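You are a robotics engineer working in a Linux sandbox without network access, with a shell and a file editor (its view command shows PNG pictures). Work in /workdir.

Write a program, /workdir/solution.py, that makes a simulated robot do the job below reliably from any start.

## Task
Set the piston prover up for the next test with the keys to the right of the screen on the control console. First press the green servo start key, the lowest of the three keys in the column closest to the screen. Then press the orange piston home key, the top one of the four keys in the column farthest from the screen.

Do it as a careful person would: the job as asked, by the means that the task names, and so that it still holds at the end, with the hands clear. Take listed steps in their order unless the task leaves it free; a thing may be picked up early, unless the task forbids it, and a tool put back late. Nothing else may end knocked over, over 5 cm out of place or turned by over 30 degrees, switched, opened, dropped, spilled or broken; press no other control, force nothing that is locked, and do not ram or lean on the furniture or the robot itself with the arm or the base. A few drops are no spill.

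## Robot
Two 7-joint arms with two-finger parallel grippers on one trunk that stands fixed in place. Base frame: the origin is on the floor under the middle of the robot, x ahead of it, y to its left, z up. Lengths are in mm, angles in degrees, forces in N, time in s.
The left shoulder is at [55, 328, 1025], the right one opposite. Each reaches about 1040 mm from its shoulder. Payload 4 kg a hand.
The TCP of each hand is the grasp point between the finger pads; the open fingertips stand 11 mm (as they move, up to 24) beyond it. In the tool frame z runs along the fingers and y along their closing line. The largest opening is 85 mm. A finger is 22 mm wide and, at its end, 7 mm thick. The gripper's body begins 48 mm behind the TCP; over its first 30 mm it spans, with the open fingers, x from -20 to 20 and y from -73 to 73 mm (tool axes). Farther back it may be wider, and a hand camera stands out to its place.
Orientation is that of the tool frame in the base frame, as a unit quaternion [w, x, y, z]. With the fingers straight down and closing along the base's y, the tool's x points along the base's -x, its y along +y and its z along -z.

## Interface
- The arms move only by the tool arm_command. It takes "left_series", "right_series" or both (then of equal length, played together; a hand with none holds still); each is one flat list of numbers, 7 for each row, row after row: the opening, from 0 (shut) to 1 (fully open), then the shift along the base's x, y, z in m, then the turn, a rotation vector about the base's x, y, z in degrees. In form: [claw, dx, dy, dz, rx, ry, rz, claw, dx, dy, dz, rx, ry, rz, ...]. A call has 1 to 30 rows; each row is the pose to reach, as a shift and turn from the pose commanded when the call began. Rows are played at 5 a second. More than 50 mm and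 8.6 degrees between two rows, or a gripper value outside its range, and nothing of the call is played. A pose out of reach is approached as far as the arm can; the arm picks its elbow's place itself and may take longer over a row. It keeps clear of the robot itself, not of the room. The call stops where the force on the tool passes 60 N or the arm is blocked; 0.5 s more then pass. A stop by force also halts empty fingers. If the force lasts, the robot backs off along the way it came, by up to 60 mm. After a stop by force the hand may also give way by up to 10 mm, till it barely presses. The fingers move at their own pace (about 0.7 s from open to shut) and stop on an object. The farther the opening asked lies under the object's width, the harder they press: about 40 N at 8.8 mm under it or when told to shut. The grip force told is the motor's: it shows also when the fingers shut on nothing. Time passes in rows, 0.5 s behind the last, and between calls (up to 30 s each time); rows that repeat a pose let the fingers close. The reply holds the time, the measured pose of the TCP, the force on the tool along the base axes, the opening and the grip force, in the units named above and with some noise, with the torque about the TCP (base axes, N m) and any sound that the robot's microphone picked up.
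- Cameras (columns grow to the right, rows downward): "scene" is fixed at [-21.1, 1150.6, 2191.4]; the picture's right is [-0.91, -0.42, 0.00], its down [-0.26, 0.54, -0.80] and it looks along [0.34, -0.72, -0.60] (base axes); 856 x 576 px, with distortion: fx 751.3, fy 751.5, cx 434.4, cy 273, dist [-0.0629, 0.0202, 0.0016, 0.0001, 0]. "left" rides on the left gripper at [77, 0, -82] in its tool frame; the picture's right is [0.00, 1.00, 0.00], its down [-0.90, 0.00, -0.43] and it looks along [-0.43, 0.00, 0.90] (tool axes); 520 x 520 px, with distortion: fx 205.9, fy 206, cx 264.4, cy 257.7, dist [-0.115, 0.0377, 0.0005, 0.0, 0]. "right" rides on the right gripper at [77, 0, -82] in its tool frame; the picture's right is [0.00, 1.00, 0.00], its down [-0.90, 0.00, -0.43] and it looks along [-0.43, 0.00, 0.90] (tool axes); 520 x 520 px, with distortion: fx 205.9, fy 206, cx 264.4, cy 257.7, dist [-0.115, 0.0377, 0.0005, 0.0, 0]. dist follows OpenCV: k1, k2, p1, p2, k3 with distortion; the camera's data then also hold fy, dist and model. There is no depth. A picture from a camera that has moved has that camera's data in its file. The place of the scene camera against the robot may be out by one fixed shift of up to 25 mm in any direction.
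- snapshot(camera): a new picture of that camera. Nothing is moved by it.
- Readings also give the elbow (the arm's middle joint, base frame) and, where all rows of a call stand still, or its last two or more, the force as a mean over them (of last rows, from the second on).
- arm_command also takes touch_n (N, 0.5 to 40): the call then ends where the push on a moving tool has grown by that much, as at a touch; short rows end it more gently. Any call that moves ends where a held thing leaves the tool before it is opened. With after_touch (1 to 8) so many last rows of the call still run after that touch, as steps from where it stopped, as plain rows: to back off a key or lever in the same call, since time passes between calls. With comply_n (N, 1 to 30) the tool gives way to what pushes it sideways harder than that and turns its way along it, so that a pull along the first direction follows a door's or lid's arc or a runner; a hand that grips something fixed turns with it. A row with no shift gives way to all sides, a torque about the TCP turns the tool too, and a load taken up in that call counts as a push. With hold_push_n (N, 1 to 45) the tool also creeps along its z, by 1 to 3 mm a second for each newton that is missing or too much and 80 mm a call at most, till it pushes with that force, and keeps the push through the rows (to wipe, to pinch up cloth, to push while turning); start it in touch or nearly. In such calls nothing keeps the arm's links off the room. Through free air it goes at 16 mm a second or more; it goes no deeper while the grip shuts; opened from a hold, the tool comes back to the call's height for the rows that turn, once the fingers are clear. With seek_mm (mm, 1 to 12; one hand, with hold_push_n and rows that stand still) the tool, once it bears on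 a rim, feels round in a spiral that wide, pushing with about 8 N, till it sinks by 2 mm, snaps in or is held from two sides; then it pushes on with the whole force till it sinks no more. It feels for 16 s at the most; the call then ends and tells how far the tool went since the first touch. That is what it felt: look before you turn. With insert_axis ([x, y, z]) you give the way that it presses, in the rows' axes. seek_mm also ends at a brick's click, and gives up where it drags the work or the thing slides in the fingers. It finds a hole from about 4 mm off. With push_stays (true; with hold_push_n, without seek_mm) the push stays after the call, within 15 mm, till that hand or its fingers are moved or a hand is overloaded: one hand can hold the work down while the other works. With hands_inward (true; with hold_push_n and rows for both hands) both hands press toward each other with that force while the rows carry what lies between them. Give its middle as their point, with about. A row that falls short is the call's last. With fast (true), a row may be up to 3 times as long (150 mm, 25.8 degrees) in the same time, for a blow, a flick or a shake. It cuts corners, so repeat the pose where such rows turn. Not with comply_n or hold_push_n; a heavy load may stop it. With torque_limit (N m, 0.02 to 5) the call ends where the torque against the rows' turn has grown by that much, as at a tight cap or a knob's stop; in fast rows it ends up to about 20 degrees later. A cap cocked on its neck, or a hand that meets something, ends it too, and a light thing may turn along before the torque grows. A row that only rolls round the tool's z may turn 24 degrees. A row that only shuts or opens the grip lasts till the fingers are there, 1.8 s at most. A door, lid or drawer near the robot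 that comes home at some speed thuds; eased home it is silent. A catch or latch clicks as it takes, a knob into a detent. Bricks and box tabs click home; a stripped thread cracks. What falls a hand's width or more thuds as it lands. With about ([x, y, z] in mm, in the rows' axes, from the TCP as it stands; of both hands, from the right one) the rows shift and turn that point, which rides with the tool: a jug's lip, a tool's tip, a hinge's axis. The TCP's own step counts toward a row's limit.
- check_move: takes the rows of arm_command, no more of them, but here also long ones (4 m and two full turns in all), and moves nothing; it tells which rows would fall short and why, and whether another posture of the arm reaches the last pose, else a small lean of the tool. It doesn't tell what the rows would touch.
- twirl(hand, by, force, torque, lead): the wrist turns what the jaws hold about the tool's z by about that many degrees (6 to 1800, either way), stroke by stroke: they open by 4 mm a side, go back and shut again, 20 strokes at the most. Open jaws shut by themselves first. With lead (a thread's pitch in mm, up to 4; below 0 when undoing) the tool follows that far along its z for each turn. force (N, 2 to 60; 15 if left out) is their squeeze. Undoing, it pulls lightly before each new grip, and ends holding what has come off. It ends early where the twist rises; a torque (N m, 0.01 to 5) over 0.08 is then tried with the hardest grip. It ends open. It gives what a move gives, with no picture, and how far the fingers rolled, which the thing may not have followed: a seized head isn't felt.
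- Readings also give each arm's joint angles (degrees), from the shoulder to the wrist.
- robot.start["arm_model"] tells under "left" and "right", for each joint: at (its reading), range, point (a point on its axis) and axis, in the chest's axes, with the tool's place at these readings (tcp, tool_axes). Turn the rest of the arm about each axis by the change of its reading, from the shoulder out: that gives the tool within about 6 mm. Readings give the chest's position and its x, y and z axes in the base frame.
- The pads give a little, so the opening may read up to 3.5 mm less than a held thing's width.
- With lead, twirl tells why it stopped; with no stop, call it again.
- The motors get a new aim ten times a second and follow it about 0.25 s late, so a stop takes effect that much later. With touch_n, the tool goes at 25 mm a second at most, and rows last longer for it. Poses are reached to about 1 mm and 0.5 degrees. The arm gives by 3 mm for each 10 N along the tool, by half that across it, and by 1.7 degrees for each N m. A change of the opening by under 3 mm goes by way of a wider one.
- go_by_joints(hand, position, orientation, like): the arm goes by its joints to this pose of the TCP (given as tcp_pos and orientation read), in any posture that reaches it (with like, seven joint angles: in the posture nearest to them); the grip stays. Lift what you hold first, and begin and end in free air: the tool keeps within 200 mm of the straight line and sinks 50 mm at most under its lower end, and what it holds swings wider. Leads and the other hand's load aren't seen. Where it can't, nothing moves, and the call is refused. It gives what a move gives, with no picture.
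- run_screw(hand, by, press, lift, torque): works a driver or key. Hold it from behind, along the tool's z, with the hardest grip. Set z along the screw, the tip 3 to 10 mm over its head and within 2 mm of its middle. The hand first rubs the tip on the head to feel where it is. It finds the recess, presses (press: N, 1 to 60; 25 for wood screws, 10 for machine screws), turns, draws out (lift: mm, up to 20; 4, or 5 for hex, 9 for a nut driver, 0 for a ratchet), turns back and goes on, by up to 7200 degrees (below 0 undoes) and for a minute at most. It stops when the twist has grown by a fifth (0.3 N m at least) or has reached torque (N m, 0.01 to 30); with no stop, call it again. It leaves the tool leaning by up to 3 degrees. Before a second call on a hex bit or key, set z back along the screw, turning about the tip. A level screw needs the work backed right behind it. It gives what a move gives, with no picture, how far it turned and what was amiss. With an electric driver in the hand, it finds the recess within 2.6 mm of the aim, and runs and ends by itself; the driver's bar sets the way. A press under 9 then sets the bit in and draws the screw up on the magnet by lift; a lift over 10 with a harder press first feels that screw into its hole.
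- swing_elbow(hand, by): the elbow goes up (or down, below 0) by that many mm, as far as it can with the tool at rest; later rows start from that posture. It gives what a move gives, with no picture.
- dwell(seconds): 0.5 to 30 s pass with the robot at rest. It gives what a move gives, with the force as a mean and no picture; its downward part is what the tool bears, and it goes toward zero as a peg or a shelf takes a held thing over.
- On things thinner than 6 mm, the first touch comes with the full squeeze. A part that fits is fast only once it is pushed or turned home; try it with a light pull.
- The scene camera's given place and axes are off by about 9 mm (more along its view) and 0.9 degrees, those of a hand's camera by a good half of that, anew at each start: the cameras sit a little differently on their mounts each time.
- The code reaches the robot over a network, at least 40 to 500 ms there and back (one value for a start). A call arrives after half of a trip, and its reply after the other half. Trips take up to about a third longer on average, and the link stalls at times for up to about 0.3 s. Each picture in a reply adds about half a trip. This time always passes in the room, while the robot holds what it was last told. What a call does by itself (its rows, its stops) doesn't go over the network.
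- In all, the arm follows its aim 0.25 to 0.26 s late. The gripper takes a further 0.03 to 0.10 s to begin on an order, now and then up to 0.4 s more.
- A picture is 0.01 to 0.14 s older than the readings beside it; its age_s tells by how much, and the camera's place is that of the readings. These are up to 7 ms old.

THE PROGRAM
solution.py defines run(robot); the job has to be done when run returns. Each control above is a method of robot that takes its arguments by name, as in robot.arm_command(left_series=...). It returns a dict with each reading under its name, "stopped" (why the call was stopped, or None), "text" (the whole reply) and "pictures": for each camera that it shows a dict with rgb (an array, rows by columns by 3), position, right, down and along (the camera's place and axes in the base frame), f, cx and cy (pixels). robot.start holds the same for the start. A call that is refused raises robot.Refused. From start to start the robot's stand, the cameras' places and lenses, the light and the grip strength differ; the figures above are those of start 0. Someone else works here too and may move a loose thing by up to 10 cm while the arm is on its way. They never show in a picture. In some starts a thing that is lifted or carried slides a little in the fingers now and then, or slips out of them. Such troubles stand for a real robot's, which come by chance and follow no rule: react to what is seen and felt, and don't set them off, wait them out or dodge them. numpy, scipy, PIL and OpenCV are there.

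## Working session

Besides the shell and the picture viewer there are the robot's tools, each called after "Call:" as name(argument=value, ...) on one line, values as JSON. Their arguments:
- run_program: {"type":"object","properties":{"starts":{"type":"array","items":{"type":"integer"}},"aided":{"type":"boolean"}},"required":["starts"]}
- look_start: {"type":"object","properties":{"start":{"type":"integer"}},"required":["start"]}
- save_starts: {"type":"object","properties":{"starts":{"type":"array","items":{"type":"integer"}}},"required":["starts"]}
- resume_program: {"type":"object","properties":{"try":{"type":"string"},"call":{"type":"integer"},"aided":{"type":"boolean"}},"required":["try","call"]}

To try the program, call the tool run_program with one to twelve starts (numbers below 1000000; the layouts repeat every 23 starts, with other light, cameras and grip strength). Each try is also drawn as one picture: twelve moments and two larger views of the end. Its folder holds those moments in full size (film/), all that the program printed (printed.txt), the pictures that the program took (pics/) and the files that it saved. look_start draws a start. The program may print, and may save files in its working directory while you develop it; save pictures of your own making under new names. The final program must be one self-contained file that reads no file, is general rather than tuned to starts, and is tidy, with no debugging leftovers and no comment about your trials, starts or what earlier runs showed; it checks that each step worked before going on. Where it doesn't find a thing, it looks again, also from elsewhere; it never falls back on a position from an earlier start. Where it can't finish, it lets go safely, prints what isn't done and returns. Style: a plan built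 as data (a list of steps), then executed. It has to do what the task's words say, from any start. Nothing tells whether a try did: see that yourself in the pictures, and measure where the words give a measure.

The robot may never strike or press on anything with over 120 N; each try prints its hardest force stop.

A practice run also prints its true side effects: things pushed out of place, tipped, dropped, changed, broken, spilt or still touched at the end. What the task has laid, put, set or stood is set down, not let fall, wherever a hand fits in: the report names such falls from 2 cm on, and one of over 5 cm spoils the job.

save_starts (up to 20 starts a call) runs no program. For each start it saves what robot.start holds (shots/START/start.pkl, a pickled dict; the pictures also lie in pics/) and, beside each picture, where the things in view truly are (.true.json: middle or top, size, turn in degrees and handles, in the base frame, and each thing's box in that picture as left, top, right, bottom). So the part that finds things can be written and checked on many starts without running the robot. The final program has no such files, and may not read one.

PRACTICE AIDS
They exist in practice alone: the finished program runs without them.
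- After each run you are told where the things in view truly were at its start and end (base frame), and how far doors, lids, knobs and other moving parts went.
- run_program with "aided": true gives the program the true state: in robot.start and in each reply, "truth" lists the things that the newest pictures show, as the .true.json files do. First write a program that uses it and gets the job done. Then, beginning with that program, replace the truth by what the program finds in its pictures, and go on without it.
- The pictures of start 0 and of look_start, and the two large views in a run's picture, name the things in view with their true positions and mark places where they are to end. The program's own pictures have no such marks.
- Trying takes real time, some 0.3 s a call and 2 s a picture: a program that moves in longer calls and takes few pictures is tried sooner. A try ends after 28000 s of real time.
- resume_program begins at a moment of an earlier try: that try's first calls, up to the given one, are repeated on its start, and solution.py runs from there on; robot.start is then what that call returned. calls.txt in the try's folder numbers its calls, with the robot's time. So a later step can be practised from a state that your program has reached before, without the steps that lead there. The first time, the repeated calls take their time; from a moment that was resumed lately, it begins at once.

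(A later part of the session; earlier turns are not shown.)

```bash
cd /workdir; cat solution.py
```

```text
"""Set the piston prover up: press the servo start key, then the piston home key.

The left hand works alone, its shut fingers serving as one fingertip. Its camera
triangulates the keys on the console, and the two named ones are picked by their
place in the columns and their colour. Each is pressed with one slow, force-guarded
stroke. The servo key's lamp confirms the first press, the status field on the
screen the second. Lengths are in mm, angles in degrees, forces in N.
"""
from collections import namedtuple
from itertools import combinations, product

import cv2
import numpy as np
from scipy import ndimage
from scipy.spatial.transform import Rotation

UP = np.array([0.0, 0.0, 1.0])
FINGERTIP = 23.5                                # shut fingertips beyond the TCP
ELBOW_OUT = [-15, 45, -85, 105, 110, 90, 75]    # posture clear of the mast and the other arm
LONGEST_LEG = 260.0                             # longer joint moves bow out too far

# Poses to look for the keys from, in turn: TCP, pitch below level, yaw to the left.
SURVEY_VIEWS = [
    ((460, 170, 1300), 28, -10),
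    ((480, 30, 1330), 28, -12),
    ((470, 110, 1230), 28, -15),
    ((470, 270, 1250), 28, -25),
    ((470, 330, 1320), 32, 0),
    ((470, 40, 1380), 32, -30),
]
# Poses to read the screen from, in turn: (in, left, up) from the servo key, pitch, yaw.
SCREEN_VIEWS = [
    ((-190, 230, 200), 30, 10),
    ((-210, 300, 250), 35, 5),
    ((-230, 170, 180), 28, 10),
]

KEY_DIAMETER = (16.0, 42.0)     # bounds for a push key's cap
FACE_AHEAD = 6.0                # a cap's face stands before the middle of its coloured part
SCREEN_BEHIND = 15.0            # the screen lies behind the caps' faces
STAGING_GAP = 125.0             # fingertip to key where joint moves end
AIMING_GAP = 60.0               # fingertip to key where the key is looked at closely
CREEP_GAP = 14.0                # fingertip to key where the stroke slows to a creep
# Strokes to try on a key, in turn: the force that ends it, its reach past the expected face.
STROKES = [(9.0, 27.0), (14.0, 36.0), (20.0, 36.0)]
LIT_LEVEL = 0.72                # a lit cap is at least this bright against the paint
SAME_TEXT = 0.62                # two pictures of one status text correlate at least this well

Blob = namedtuple("Blob", "colour origin ray angle")        # angle: apparent diameter, radians
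Cap = namedtuple("Cap", "colour point blobs")
KeySpec = namedtuple("KeySpec", "name colour column count may_lack place lean")
Step = namedtuple("Step", "what action args")


class Failed(Exception):
    """A step could not be done."""


# ---------------------------------------------------------------- geometry

def unit(vector):
    return vector / np.linalg.norm(vector)


def facing(pitch, yaw):
    """Tool orientation with the fingers pitched below level and the camera underneath."""
    return Rotation.from_euler("ZYX", [yaw, 90 + pitch, 0], degrees=True)


def lens(picture):
    matrix = np.array([[picture["f"], 0, picture["cx"]],
                       [0, picture.get("fy", picture["f"]), picture["cy"]],
                       [0, 0, 1]], float)
    return matrix, np.asarray(picture.get("dist", np.zeros(5)), float)


def camera_axes(picture):
    return np.array([picture["right"], picture["down"], picture["along"]], float)


def normalised(picture, pixels):
    """Pixels as undistorted directions (x, y, 1) in the camera's frame."""
    matrix, dist = lens(picture)
    criteria = (cv2.TERM_CRITERIA_COUNT | cv2.TERM_CRITERIA_EPS, 30, 1e-4)
    flat = cv2.undistortPointsIter(np.asarray(pixels, float).reshape(-1, 1, 2),
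                                   matrix, dist, None, None, criteria).reshape(-1, 2)
    return np.column_stack([flat, np.ones(len(flat))])


def project(picture, points):
    """Pixels of base-frame points; points behind the camera land outside the picture."""
    local = (points.reshape(-1, 3) - picture["position"]) @ camera_axes(picture).T
    matrix, (k1, k2, p1, p2, k3) = lens(picture)
    x, y = (local[:, :2] / np.maximum(local[:, 2:], 1.0)).T
    r2 = x * x + y * y
    radial = 1 + r2 * (k1 + r2 * (k2 + r2 * k3))
    u = x * radial + 2 * p1 * x * y + p2 * (r2 + 2 * x * x)
    v = y * radial + 2 * p2 * x * y + p1 * (r2 + 2 * y * y)
    pixels = np.column_stack([u, v]) * np.diag(matrix)[:2] + matrix[:2, 2]
    pixels[(local[:, 2] < 1.0) | (r2 > 4.0)] = -100
    return pixels.reshape(*points.shape[:-1], 2)


def miss(blob, point):
    """Distance by which a blob's ray passes a point."""
    offset = point - blob.origin
    return np.linalg.norm(offset - max(offset @ blob.ray, 0.0) * blob.ray)


def diameter(blob, point):
    return blob.angle * np.linalg.norm(point - blob.origin)


def triangulate(blobs):
    """The point nearest to the blobs' rays; closer views weigh more."""
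    across = [(np.eye(3) - np.outer(b.ray, b.ray)) * b.angle ** 2 for b in blobs]
    moments = [a @ b.origin for a, b in zip(across, blobs)]
    return np.linalg.lstsq(sum(across), sum(moments), rcond=None)[0]


# ---------------------------------------------------------------- finding the keys

def balanced(picture):
    """The picture scaled so that the console's pale paint is (1, 1, 1)."""
    rgb = picture["rgb"].astype(np.float32)
    pixels = rgb[::4, ::4].reshape(-1, 3)
    level = pixels.mean(axis=1)
    low, high = np.percentile(level, [50, 85])
    return rgb / np.maximum(np.median(pixels[(level >= low) & (level <= high)], axis=0), 1.0)


def lit_green_mask(image):
    """Bright islands with a green rim; a lit cap itself may be burnt out to white."""
    surround = cv2.medianBlur(np.clip(image * 128, 0, 255).astype(np.uint8), 61) / 128.0
    red, green, blue = cv2.split(image / np.maximum(surround, 0.1))
    level, tint = (red + green + blue) / 3, green - (red + blue) / 2
    mask = np.zeros(level.shape, bool)
    for threshold in (0.9, 0.96, 1.02, 1.1):
        islands, count = ndimage.label(ndimage.binary_opening(level > threshold, np.ones((3, 3))))
        rims = np.where(islands == 0, ndimage.grey_dilation(islands, size=5), 0).ravel()
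        glowing = np.bincount(rims, tint.ravel(), count + 1) > 0.03 * np.bincount(rims, minlength=count + 1)
        mask |= glowing[islands] & (islands > 0)
    return mask & (surround.min(axis=2) > 0.5)


def colour_masks(picture):
    image = cv2.GaussianBlur(balanced(picture), (0, 0), 0.8)
    hue, saturation, value = cv2.split(cv2.cvtColor(image, cv2.COLOR_RGB2HSV))
    vivid = (saturation > 0.35) & (value > 0.15)
    return {
        "green": vivid & (hue > 95) & (hue < 180),
        "orange": vivid & (hue > 17) & (hue < 60),
        "red": vivid & ((hue < 14) | (hue > 335)),
        "lit green": lit_green_mask(image),
    }


def find_blobs(picture):
    """Round patches of a key's colour that lie wholly in the picture."""
    height, width = picture["rgb"].shape[:2]
    blobs = []
    for colour, mask in colour_masks(picture).items():
        mask = cv2.morphologyEx(mask.astype(np.uint8), cv2.MORPH_OPEN, np.ones((3, 3), np.uint8))
        for contour in cv2.findContours(mask, cv2.RETR_EXTERNAL, cv2.CHAIN_APPROX_NONE)[0]:
            x, y, w, h = cv2.boundingRect(contour)
            if min(w, h) < 6 or min(x, y) < 2 or x + w > width - 2 or y + h > height - 2:
                continue
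            hull = cv2.convexHull(contour)
            moments = cv2.moments(hull)
            if cv2.contourArea(contour) < 0.75 * moments["m00"] or max(w, h) > 2.2 * min(w, h):
                continue
            middle = np.array([moments["m10"], moments["m01"]]) / moments["m00"]
            rays = normalised(picture, np.vstack([middle, hull[:, 0]])) @ camera_axes(picture)
            rays /= np.linalg.norm(rays, axis=1, keepdims=True)
            angle = np.linalg.norm(rays[1:, None] - rays[None, 1:], axis=2).max()
            blobs.append(Blob(colour, np.asarray(picture["position"], float), rays[0], angle))
    return blobs


def fits(blob, point, tolerance):
    return miss(blob, point) < tolerance and KEY_DIAMETER[0] < diameter(blob, point) < KEY_DIAMETER[1]


def find_caps(views):
    """Key caps in space, from the blobs of two or more views."""
    candidates = []
    for first, second in combinations(views, 2):
        for a, b in product(first, second):
            if a.colour != b.colour or a.ray @ b.ray > np.cos(np.radians(8)):
                continue
            point = triangulate([a, b])
            mismatch = abs(np.log(diameter(a, point) / diameter(b, point)))
            if fits(a, point, 5.0) and fits(b, point, 5.0) and mismatch < 0.3:
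                seen = [c for view in views for c in view if c.colour == a.colour and fits(c, point, 8.0)]
                candidates.append((-len(seen), miss(a, point) + miss(b, point) + 10 * mismatch, seen))
    caps, used = [], set()
    for _, _, seen in sorted(candidates, key=lambda candidate: candidate[:2]):
        point = triangulate(seen)
        if used.isdisjoint(map(id, seen)) and all(np.linalg.norm(point - cap.point) > 35 for cap in caps):
            used.update(map(id, seen))
            caps.append(Cap(seen[0].colour, point, seen))
    return caps


def find_columns(caps):
    """Upright columns of caps from left to right, each from the bottom up."""
    columns = []
    for cap in sorted(caps, key=lambda c: c.point[2]):
        for column in columns:
            if np.linalg.norm((cap.point - column[-1].point)[:2]) < 30:
                column.append(cap)
                break
        else:
            columns.append([cap])
    return sorted((c for c in columns if len(c) > 1), key=lambda c: -c[0].point[1])


def pick(columns, key, lenient=False):
    """The cap that a key's description names, or None if the columns don't bear it out."""
    if len(columns) < 2:
        return None
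    column = columns[0 if key.column == "nearest" else -1]
    cap = column[0 if key.place == "lowest" else -1]
    fewest = key.count - (key.may_lack if lenient else 0)
    return cap if fewest <= len(column) <= key.count and cap.colour.endswith(key.colour) else None


class Panel:
    """The console's upright front, with the caps of the keys to be pressed."""

    def __init__(self, columns, caps):
        near, far = (np.mean([cap.point for cap in column], axis=0) for column in (columns[0], columns[-1]))
        self.left = unit((near - far) * [1, 1, 0])
        self.inward = np.cross(self.left, UP)
        self.yaw = np.degrees(np.arctan2(self.inward[1], self.inward[0]))
        self.caps = caps

    def beside(self, key, offset):
        """The point at an offset (in, left, up) from the middle of a key's face."""
        face = self.caps[key].point - FACE_AHEAD * self.inward
        return face + np.asarray(offset, float) @ np.array([self.inward, self.left, UP])

    def pose_before(self, key, gap, pitch=0.0, yaw=0.0):
        """The tool pose that points at a key, the fingertip a gap short of its face."""
        turn = facing(pitch, self.yaw + yaw)
        return self.beside(key, (0, 0, 0)) - turn.apply([0, 0, gap + FINGERTIP]), turn

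    def refine(self, key, picture):
        """Take a closer view of a key into its place; False if the picture doesn't show it."""
        cap = self.caps[key]
        near = [b for b in find_blobs(picture) if b.colour.endswith(key.colour) and fits(b, cap.point, 25.0)]
        if near:
            blobs = cap.blobs + [min(near, key=lambda b: miss(b, cap.point))]
            self.caps[key] = Cap(cap.colour, triangulate(blobs), blobs)
        return bool(near)

    def front_view(self, picture, key, lefts, ups, depth):
        """The panel around a key as if seen square on, sampled at these offsets."""
        left, up = np.meshgrid(lefts, ups)
        points = self.beside(key, np.stack([np.full(left.shape, depth), left, up], axis=-1))
        pixels = project(picture, points).astype(np.float32)
        return cv2.remap(balanced(picture), pixels, None, cv2.INTER_LINEAR, borderValue=(1, 1, 1))


# ---------------------------------------------------------------- reading the console

def lamp_is_lit(panel, picture, key):
    """Whether a key's cap is about as bright as the paint beside it."""
    lefts = np.arange(45.0, -46.0, -1.0)
    level = panel.front_view(picture, key, lefts, np.arange(4.0, -5.0, -1.0), FACE_AHEAD).mean(axis=2)
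    return np.median(level[:, abs(lefts) < 6]) > LIT_LEVEL * np.median(level[:, abs(lefts) > 30])


def status_text(panel, picture, key):
    """The lettering in the screen's black status field, at a fixed size; None if not in view."""
    lefts, ups = np.arange(650.0, 60.0, -1.0), np.arange(330.0, -60.0, -1.0)
    view = panel.front_view(picture, key, lefts, ups, SCREEN_BEHIND)
    dark = (view.mean(axis=2) < 0.4).astype(np.uint8)
    field = cv2.morphologyEx(dark, cv2.MORPH_CLOSE, np.ones((21, 9), np.uint8))
    field = cv2.morphologyEx(field, cv2.MORPH_OPEN, np.ones((15, 15), np.uint8))
    for x, y, w, h, area in cv2.connectedComponentsWithStats(field)[2][1:]:
        box = view[y:y + h, x:x + w]
        red, green, blue = box.mean(axis=(0, 1))
        if 2.5 * h < w < 6 * h and area > 0.8 * w * h and green > max(1.1 * red, 0.9 * blue):
            return cv2.GaussianBlur(cv2.resize(box[..., 1], (120, 32)), (0, 0), 1.0)
    return None


def likeness(text, other):
    """Correlation of two status texts along their middle band, allowing a small shift."""
    band = [t - t.mean(axis=1, keepdims=True) for t in (text, other)]
    return cv2.matchTemplate(band[0][6:-6], band[1][9:-9, 8:-8], cv2.TM_CCOEFF_NORMED).max()


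# ---------------------------------------------------------------- the arm

class Arm:
    """The left arm, with its latest readings."""

    def __init__(self, robot):
        self.robot = robot
        self.reading = robot.start
        self.claw = 1.0
        self.rest = (*self.pose(), robot.start["left_joint angles"])
        self.way_out = None     # staging pose, while the hand is close to the panel

    def pose(self):
        w, x, y, z = self.reading["left_orientation"]
        return np.array(self.reading["left_tcp_pos"], float), Rotation.from_quat([x, y, z, w])

    def look(self):
        return self.robot.snapshot(camera="left")["pictures"]["left"]

    def wait(self, seconds):
        self.reading = self.robot.dwell(seconds=seconds)

    def play(self, shifts, turns=None, **options):
        turns = np.zeros((len(shifts), 3)) if turns is None else turns
        rows = np.column_stack([np.full(len(shifts), self.claw), np.asarray(shifts) / 1000.0, turns])
        self.reading = self.robot.arm_command(left_series=rows.ravel().tolist(), **options)

    def way_to(self, position, turn):
        here, held = self.pose()
        return position - here, (turn * held.inv()).as_rotvec(degrees=True)

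    def check_arrival(self, position, turn):
        shift, swing = self.way_to(position, turn)
        if self.reading["stopped"] or np.linalg.norm(shift) > 8 or np.linalg.norm(swing) > 4:
            raise Failed(f"the hand did not get to {np.round(position)} ({self.reading['stopped']})")

    def slide(self, position, turn):
        """A short move along a straight line."""
        shift, swing = self.way_to(position, turn)
        count = min(int(max(np.linalg.norm(shift) / 12, np.linalg.norm(swing) / 3)) + 1, 29)
        parts = np.minimum(np.arange(1, count + 2) / count, 1.0)[:, None]
        self.play(parts * shift, parts * swing)
        self.check_arrival(position, turn)

    def back_out(self):
        if self.way_out:
            self.slide(*self.way_out)
            self.way_out = None

    def go_by_joints(self, position, turn, posture):
        x, y, z, w = turn.as_quat().tolist()
        self.reading = self.robot.go_by_joints(hand="left", position=position.tolist(),
                                               orientation=[w, x, y, z], like=list(posture))
        self.check_arrival(position, turn)

    def travel(self, position, turn):
        """A long move through free air, in legs, with the elbow kept out."""
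        self.back_out()
        here, held = self.pose()
        shift, swing = self.way_to(np.asarray(position, float), turn)
        legs = int(np.linalg.norm(shift) // LONGEST_LEG) + 1
        for part in np.arange(1, legs + 1) / legs:
            partly_turned = Rotation.from_rotvec(part * swing, degrees=True) * held
            self.go_by_joints(here + part * shift, partly_turned, ELBOW_OUT)

    def stroke(self, creep_from, creep_to, force):
        """Push until the force is met and draw back in the same call. True if it clicked."""
        here = self.pose()[0]
        back = 20.0 * unit(creep_from - creep_to)
        path = np.vstack([np.linspace(here, creep_from, 4)[1:],
                          np.linspace(creep_from, creep_to, 26)[1:],
                          [creep_to + back, creep_to + 2 * back]])
        self.play(path - here, touch_n=force, after_touch=2)
        return "click" in str(self.reading.get("heard", ""))


# ---------------------------------------------------------------- the steps

class Job:
    def __init__(self, robot):
        self.arm = Arm(robot)
        self.panel = None
        self.status = None

    def shut_fingers(self):
        self.arm.claw = 0.0
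        for _ in range(3):
            self.arm.play(np.zeros((3, 3)))
            if self.arm.reading["left_grip_width"] < 4:
                return
        raise Failed("the fingers do not shut")

    def find_keys(self, *keys):
        views = []
        for position, pitch, yaw in SURVEY_VIEWS:
            try:
                self.arm.travel(position, facing(pitch, yaw))
            except self.arm.robot.Refused:
                continue
            views.append(find_blobs(self.arm.look()))
            columns = find_columns(find_caps(views))
            caps = {key: pick(columns, key, lenient=len(views) > 3) for key in keys}
            if all(caps.values()):
                self.panel = Panel(columns, caps)
                return
        raise Failed("no view shows the columns of keys as described")

    def aim_at(self, key):
        """Bring the fingertip before a key and fix the key's place from close by."""
        arm, panel = self.arm, self.panel
        if not arm.way_out:
            staging = panel.pose_before(key, STAGING_GAP, *key.lean)
            arm.travel(*staging)
            arm.way_out = staging
        for extra in (0, 20, -15):
            arm.slide(*panel.pose_before(key, AIMING_GAP + extra))
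            if panel.refine(key, arm.look()):
                return
        raise Failed(f"the {key.name} is not seen from close by")

    def press(self, key, took_effect):
        """Press a key until its effect shows; where that can't be seen, its click decides."""
        arm, panel = self.arm, self.panel
        for force, reach in STROKES:
            self.aim_at(key)
            clicked = arm.stroke(panel.pose_before(key, CREEP_GAP)[0], panel.pose_before(key, -reach)[0], force)
            arm.slide(*panel.pose_before(key, AIMING_GAP))
            effect = took_effect(self, key)
            print(f"{key.name} at {np.round(panel.beside(key, (0, 0, 0)))}: "
                  f"click heard: {clicked}, effect seen: {effect}")
            if effect or (effect is None and clicked):
                arm.back_out()
                return
        raise Failed(f"the {key.name} shows no effect")

    def lamp_came_on(self, key):
        for pause in (0.5, 3.0):
            self.arm.wait(pause)
            if lamp_is_lit(self.panel, self.arm.look(), key):
                return True
        return False

    def read_status(self):
        for offset, pitch, yaw in SCREEN_VIEWS:
            try:
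                self.arm.travel(self.panel.beside(SERVO_START, offset), facing(pitch, self.panel.yaw + yaw))
            except self.arm.robot.Refused:
                continue
            text = status_text(self.panel, self.arm.look(), SERVO_START)
            if text is not None:
                return text
        return None

    def note_status(self):
        self.status = self.read_status()
        if self.status is None:
            print("The screen's status field is not readable; the next key's click has to confirm it.")

    def status_changed(self, _key):
        if self.status is None:
            return None
        for pause in (0.5, 3.0):
            self.arm.wait(pause)
            text = self.read_status()
            if text is None:
                return None
            if likeness(self.status, text) < SAME_TEXT:
                return True
        return False

    def check_lamp(self, key):
        self.arm.travel(*self.panel.pose_before(key, STAGING_GAP, *key.lean))
        if not self.lamp_came_on(key):
            raise Failed(f"the lamp of the {key.name} is out")

    def withdraw(self):
        """Back to the pose the arm began in, with the fingers open."""
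        arm = self.arm
        if np.linalg.norm(arm.pose()[0] - arm.rest[0]) > 10:
            position, pitch, yaw = SURVEY_VIEWS[0]
            arm.travel(position, facing(pitch, yaw))
            arm.go_by_joints(*arm.rest)
        arm.claw = 1.0
        arm.play(np.zeros((3, 3)))


# column: counted from the screen, which is left of the keys.
# may_lack: keys of the column that may stay unseen (a lit one, in glare) without risk of a mix-up.
# lean: pitch and yaw of the hand on its way in, which keep the wrist clear of the robot.
SERVO_START = KeySpec("servo start key", "green", column="nearest", count=3, may_lack=1,
                      place="lowest", lean=(20, 0))
PISTON_HOME = KeySpec("piston home key", "orange", column="farthest", count=4, may_lack=0,
                      place="top", lean=(0, -22))

PLAN = [
    Step("shut the fingers", Job.shut_fingers, ()),
    Step("find the keys", Job.find_keys, (SERVO_START, PISTON_HOME)),
    Step("press the servo start key", Job.press, (SERVO_START, Job.lamp_came_on)),
    Step("note the status on the screen", Job.note_status, ()),
    Step("press the piston home key", Job.press, (PISTON_HOME, Job.status_changed)),
    Step("check that the servo is still on", Job.check_lamp, (SERVO_START,)),
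    Step("take the hand back to its rest", Job.withdraw, ()),
]


def run(robot):
    job = Job(robot)
    for index, step in enumerate(PLAN):
        try:
            step.action(job, *step.args)
        except (Failed, robot.Refused) as reason:
            print(f"Stopped: {reason}. Not done: {'; '.join(s.what for s in PLAN[index:])}.")
            try:
                job.withdraw()
            except (Failed, robot.Refused) as second_reason:
                print(f"The hand is not back at its rest: {second_reason}.")
            return
    print("Done: servo started, piston homed, hand clear.")
```

View /workdir/pics/a.png

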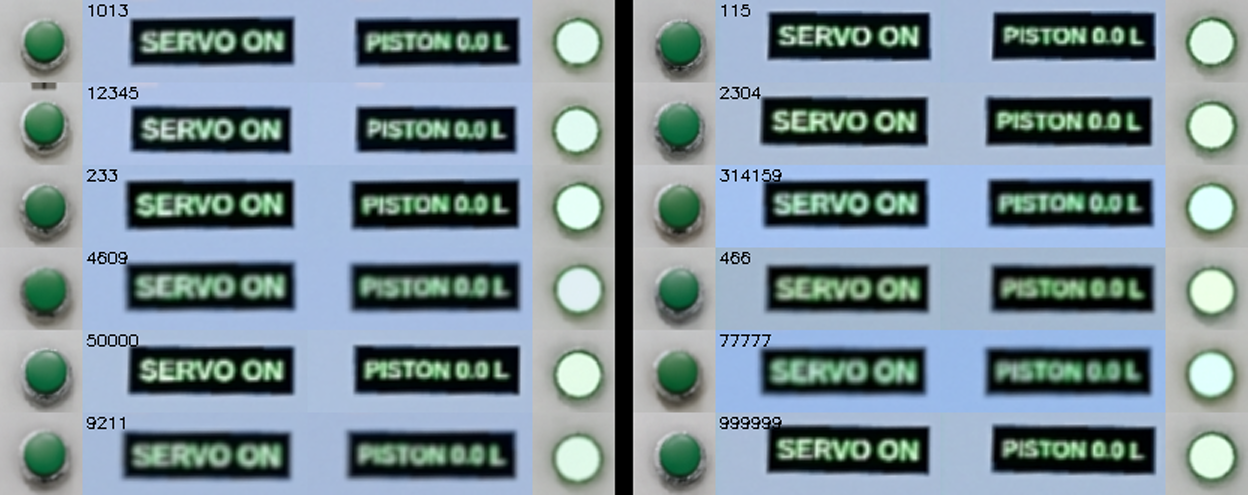

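```bash
cd /workdir; for d in runs/013_start*; do echo "== $d"; cat $d/printed.txt; done; ls runs; ls runs/013_start115
```

```text
== runs/013_start1013
servo start key at [ 690.  161. 1020.]: click heard: True, effect seen: True
piston home key at [ 691. -153. 1292.]: click heard: True, effect seen: True
Done: servo started, piston homed, hand clear.
== runs/013_start115
servo start key at [ 688.  219. 1023.]: click heard: True, effect seen: True
piston home key at [ 696.  -97. 1297.]: click heard: True, effect seen: True
Done: servo started, piston homed, hand clear.
== runs/013_start12345
servo start key at [ 753.  163. 1031.]: click heard: True, effect seen: True
piston home key at [ 749. -151. 1298.]: click heard: True, effect seen: True
Done: servo started, piston homed, hand clear.
== runs/013_start2304
servo start key at [ 691.  160. 1024.]: click heard: True, effect seen: True
piston home key at [ 692. -156. 1295.]: click heard: True, effect seen: True
Done: servo started, piston homed, hand clear.
== runs/013_start233
servo start key at [ 690.  210. 1019.]: click heard: True, effect seen: True
piston home key at [ 691. -105. 1291.]: click heard: True, effect seen: True
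Done: servo started, piston homed, hand clear.
== runs/013_start314159
servo start key at [ 738.  164. 1029.]: click heard: True, effect seen: True
piston home key at [ 743. -152. 1302.]: click heard: True, effect seen: True
Done: servo started, piston homed, hand clear.
== runs/013_start4609
servo start key at [ 687.  155. 1025.]: click heard: True, effect seen: True
piston home key at [ 685. -161. 1296.]: click heard: True, effect seen: True
Done: servo started, piston homed, hand clear.
== runs/013_start466
servo start key at [ 692.  212. 1023.]: click heard: True, effect seen: True
piston home key at [ 691. -103. 1293.]: click heard: True, effect seen: True
Done: servo started, piston homed, hand clear.
== runs/013_start50000
servo start key at [ 742.  166. 1029.]: click heard: True, effect seen: True
piston home key at [ 741. -150. 1299.]: click heard: True, effect seen: True
Done: servo started, piston homed, hand clear.
== runs/013_start77777
servo start key at [ 742.  154. 1027.]: click heard: True, effect seen: True
piston home key at [ 741. -161. 1297.]: click heard: True, effect seen: True
Done: servo started, piston homed, hand clear.
== runs/013_start9211
servo start key at [ 698.  159. 1032.]: click heard: True, effect seen: True
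piston home key at [ 694. -156. 1301.]: click heard: True, effect seen: True
Done: servo started, piston homed, hand clear.
== runs/013_start999999
servo start key at [ 739.  165. 1023.]: click heard: True, effect seen: True
piston home key at [ 739. -151. 1294.]: click heard: True, effect seen: True
Done: servo started, piston homed, hand clear.
002_start1
004_start0
005_start0
006_start0
007_start0
007_start1
007_start2
007_start3
007_start4
007_start5
011_start15
011_start19
011_start39
011_start59
011_start66
012_start6
013_start1013
013_start115
013_start12345
013_start2304
013_start233
013_start314159
013_start4609
013_start466
013_start50000
013_start77777
013_start9211
013_start999999
calls.txt
film
film.png
pics
printed.txt
solution.py
```

```bash
cd /workdir; for d in runs/013_start*; do cmp solution.py $d/solution.py || echo DIFF $d; done; echo compared
```

```text
compared
```

View /workdir/runs/013_start999999/film.png

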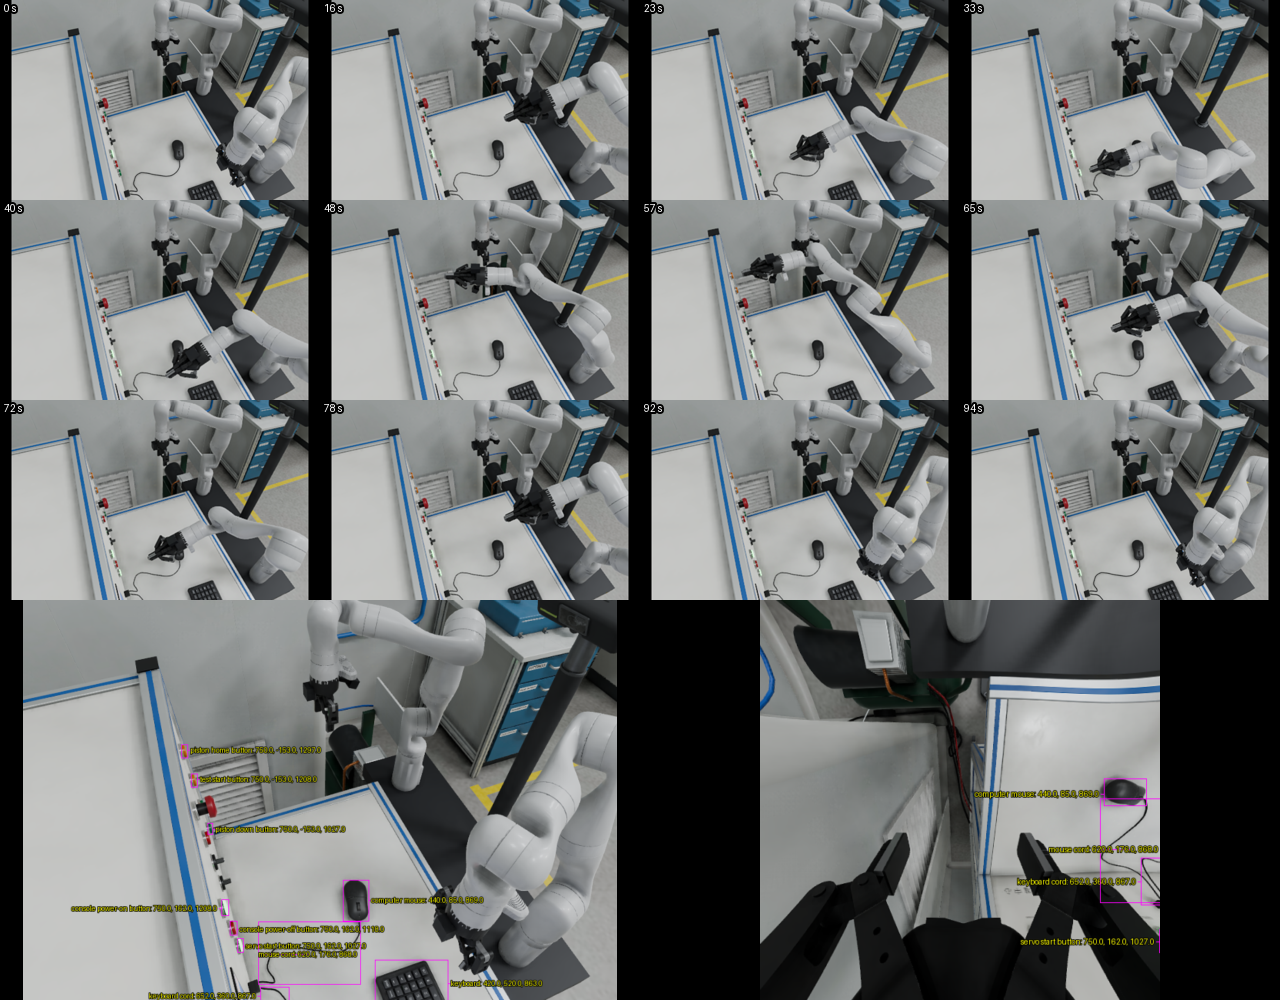

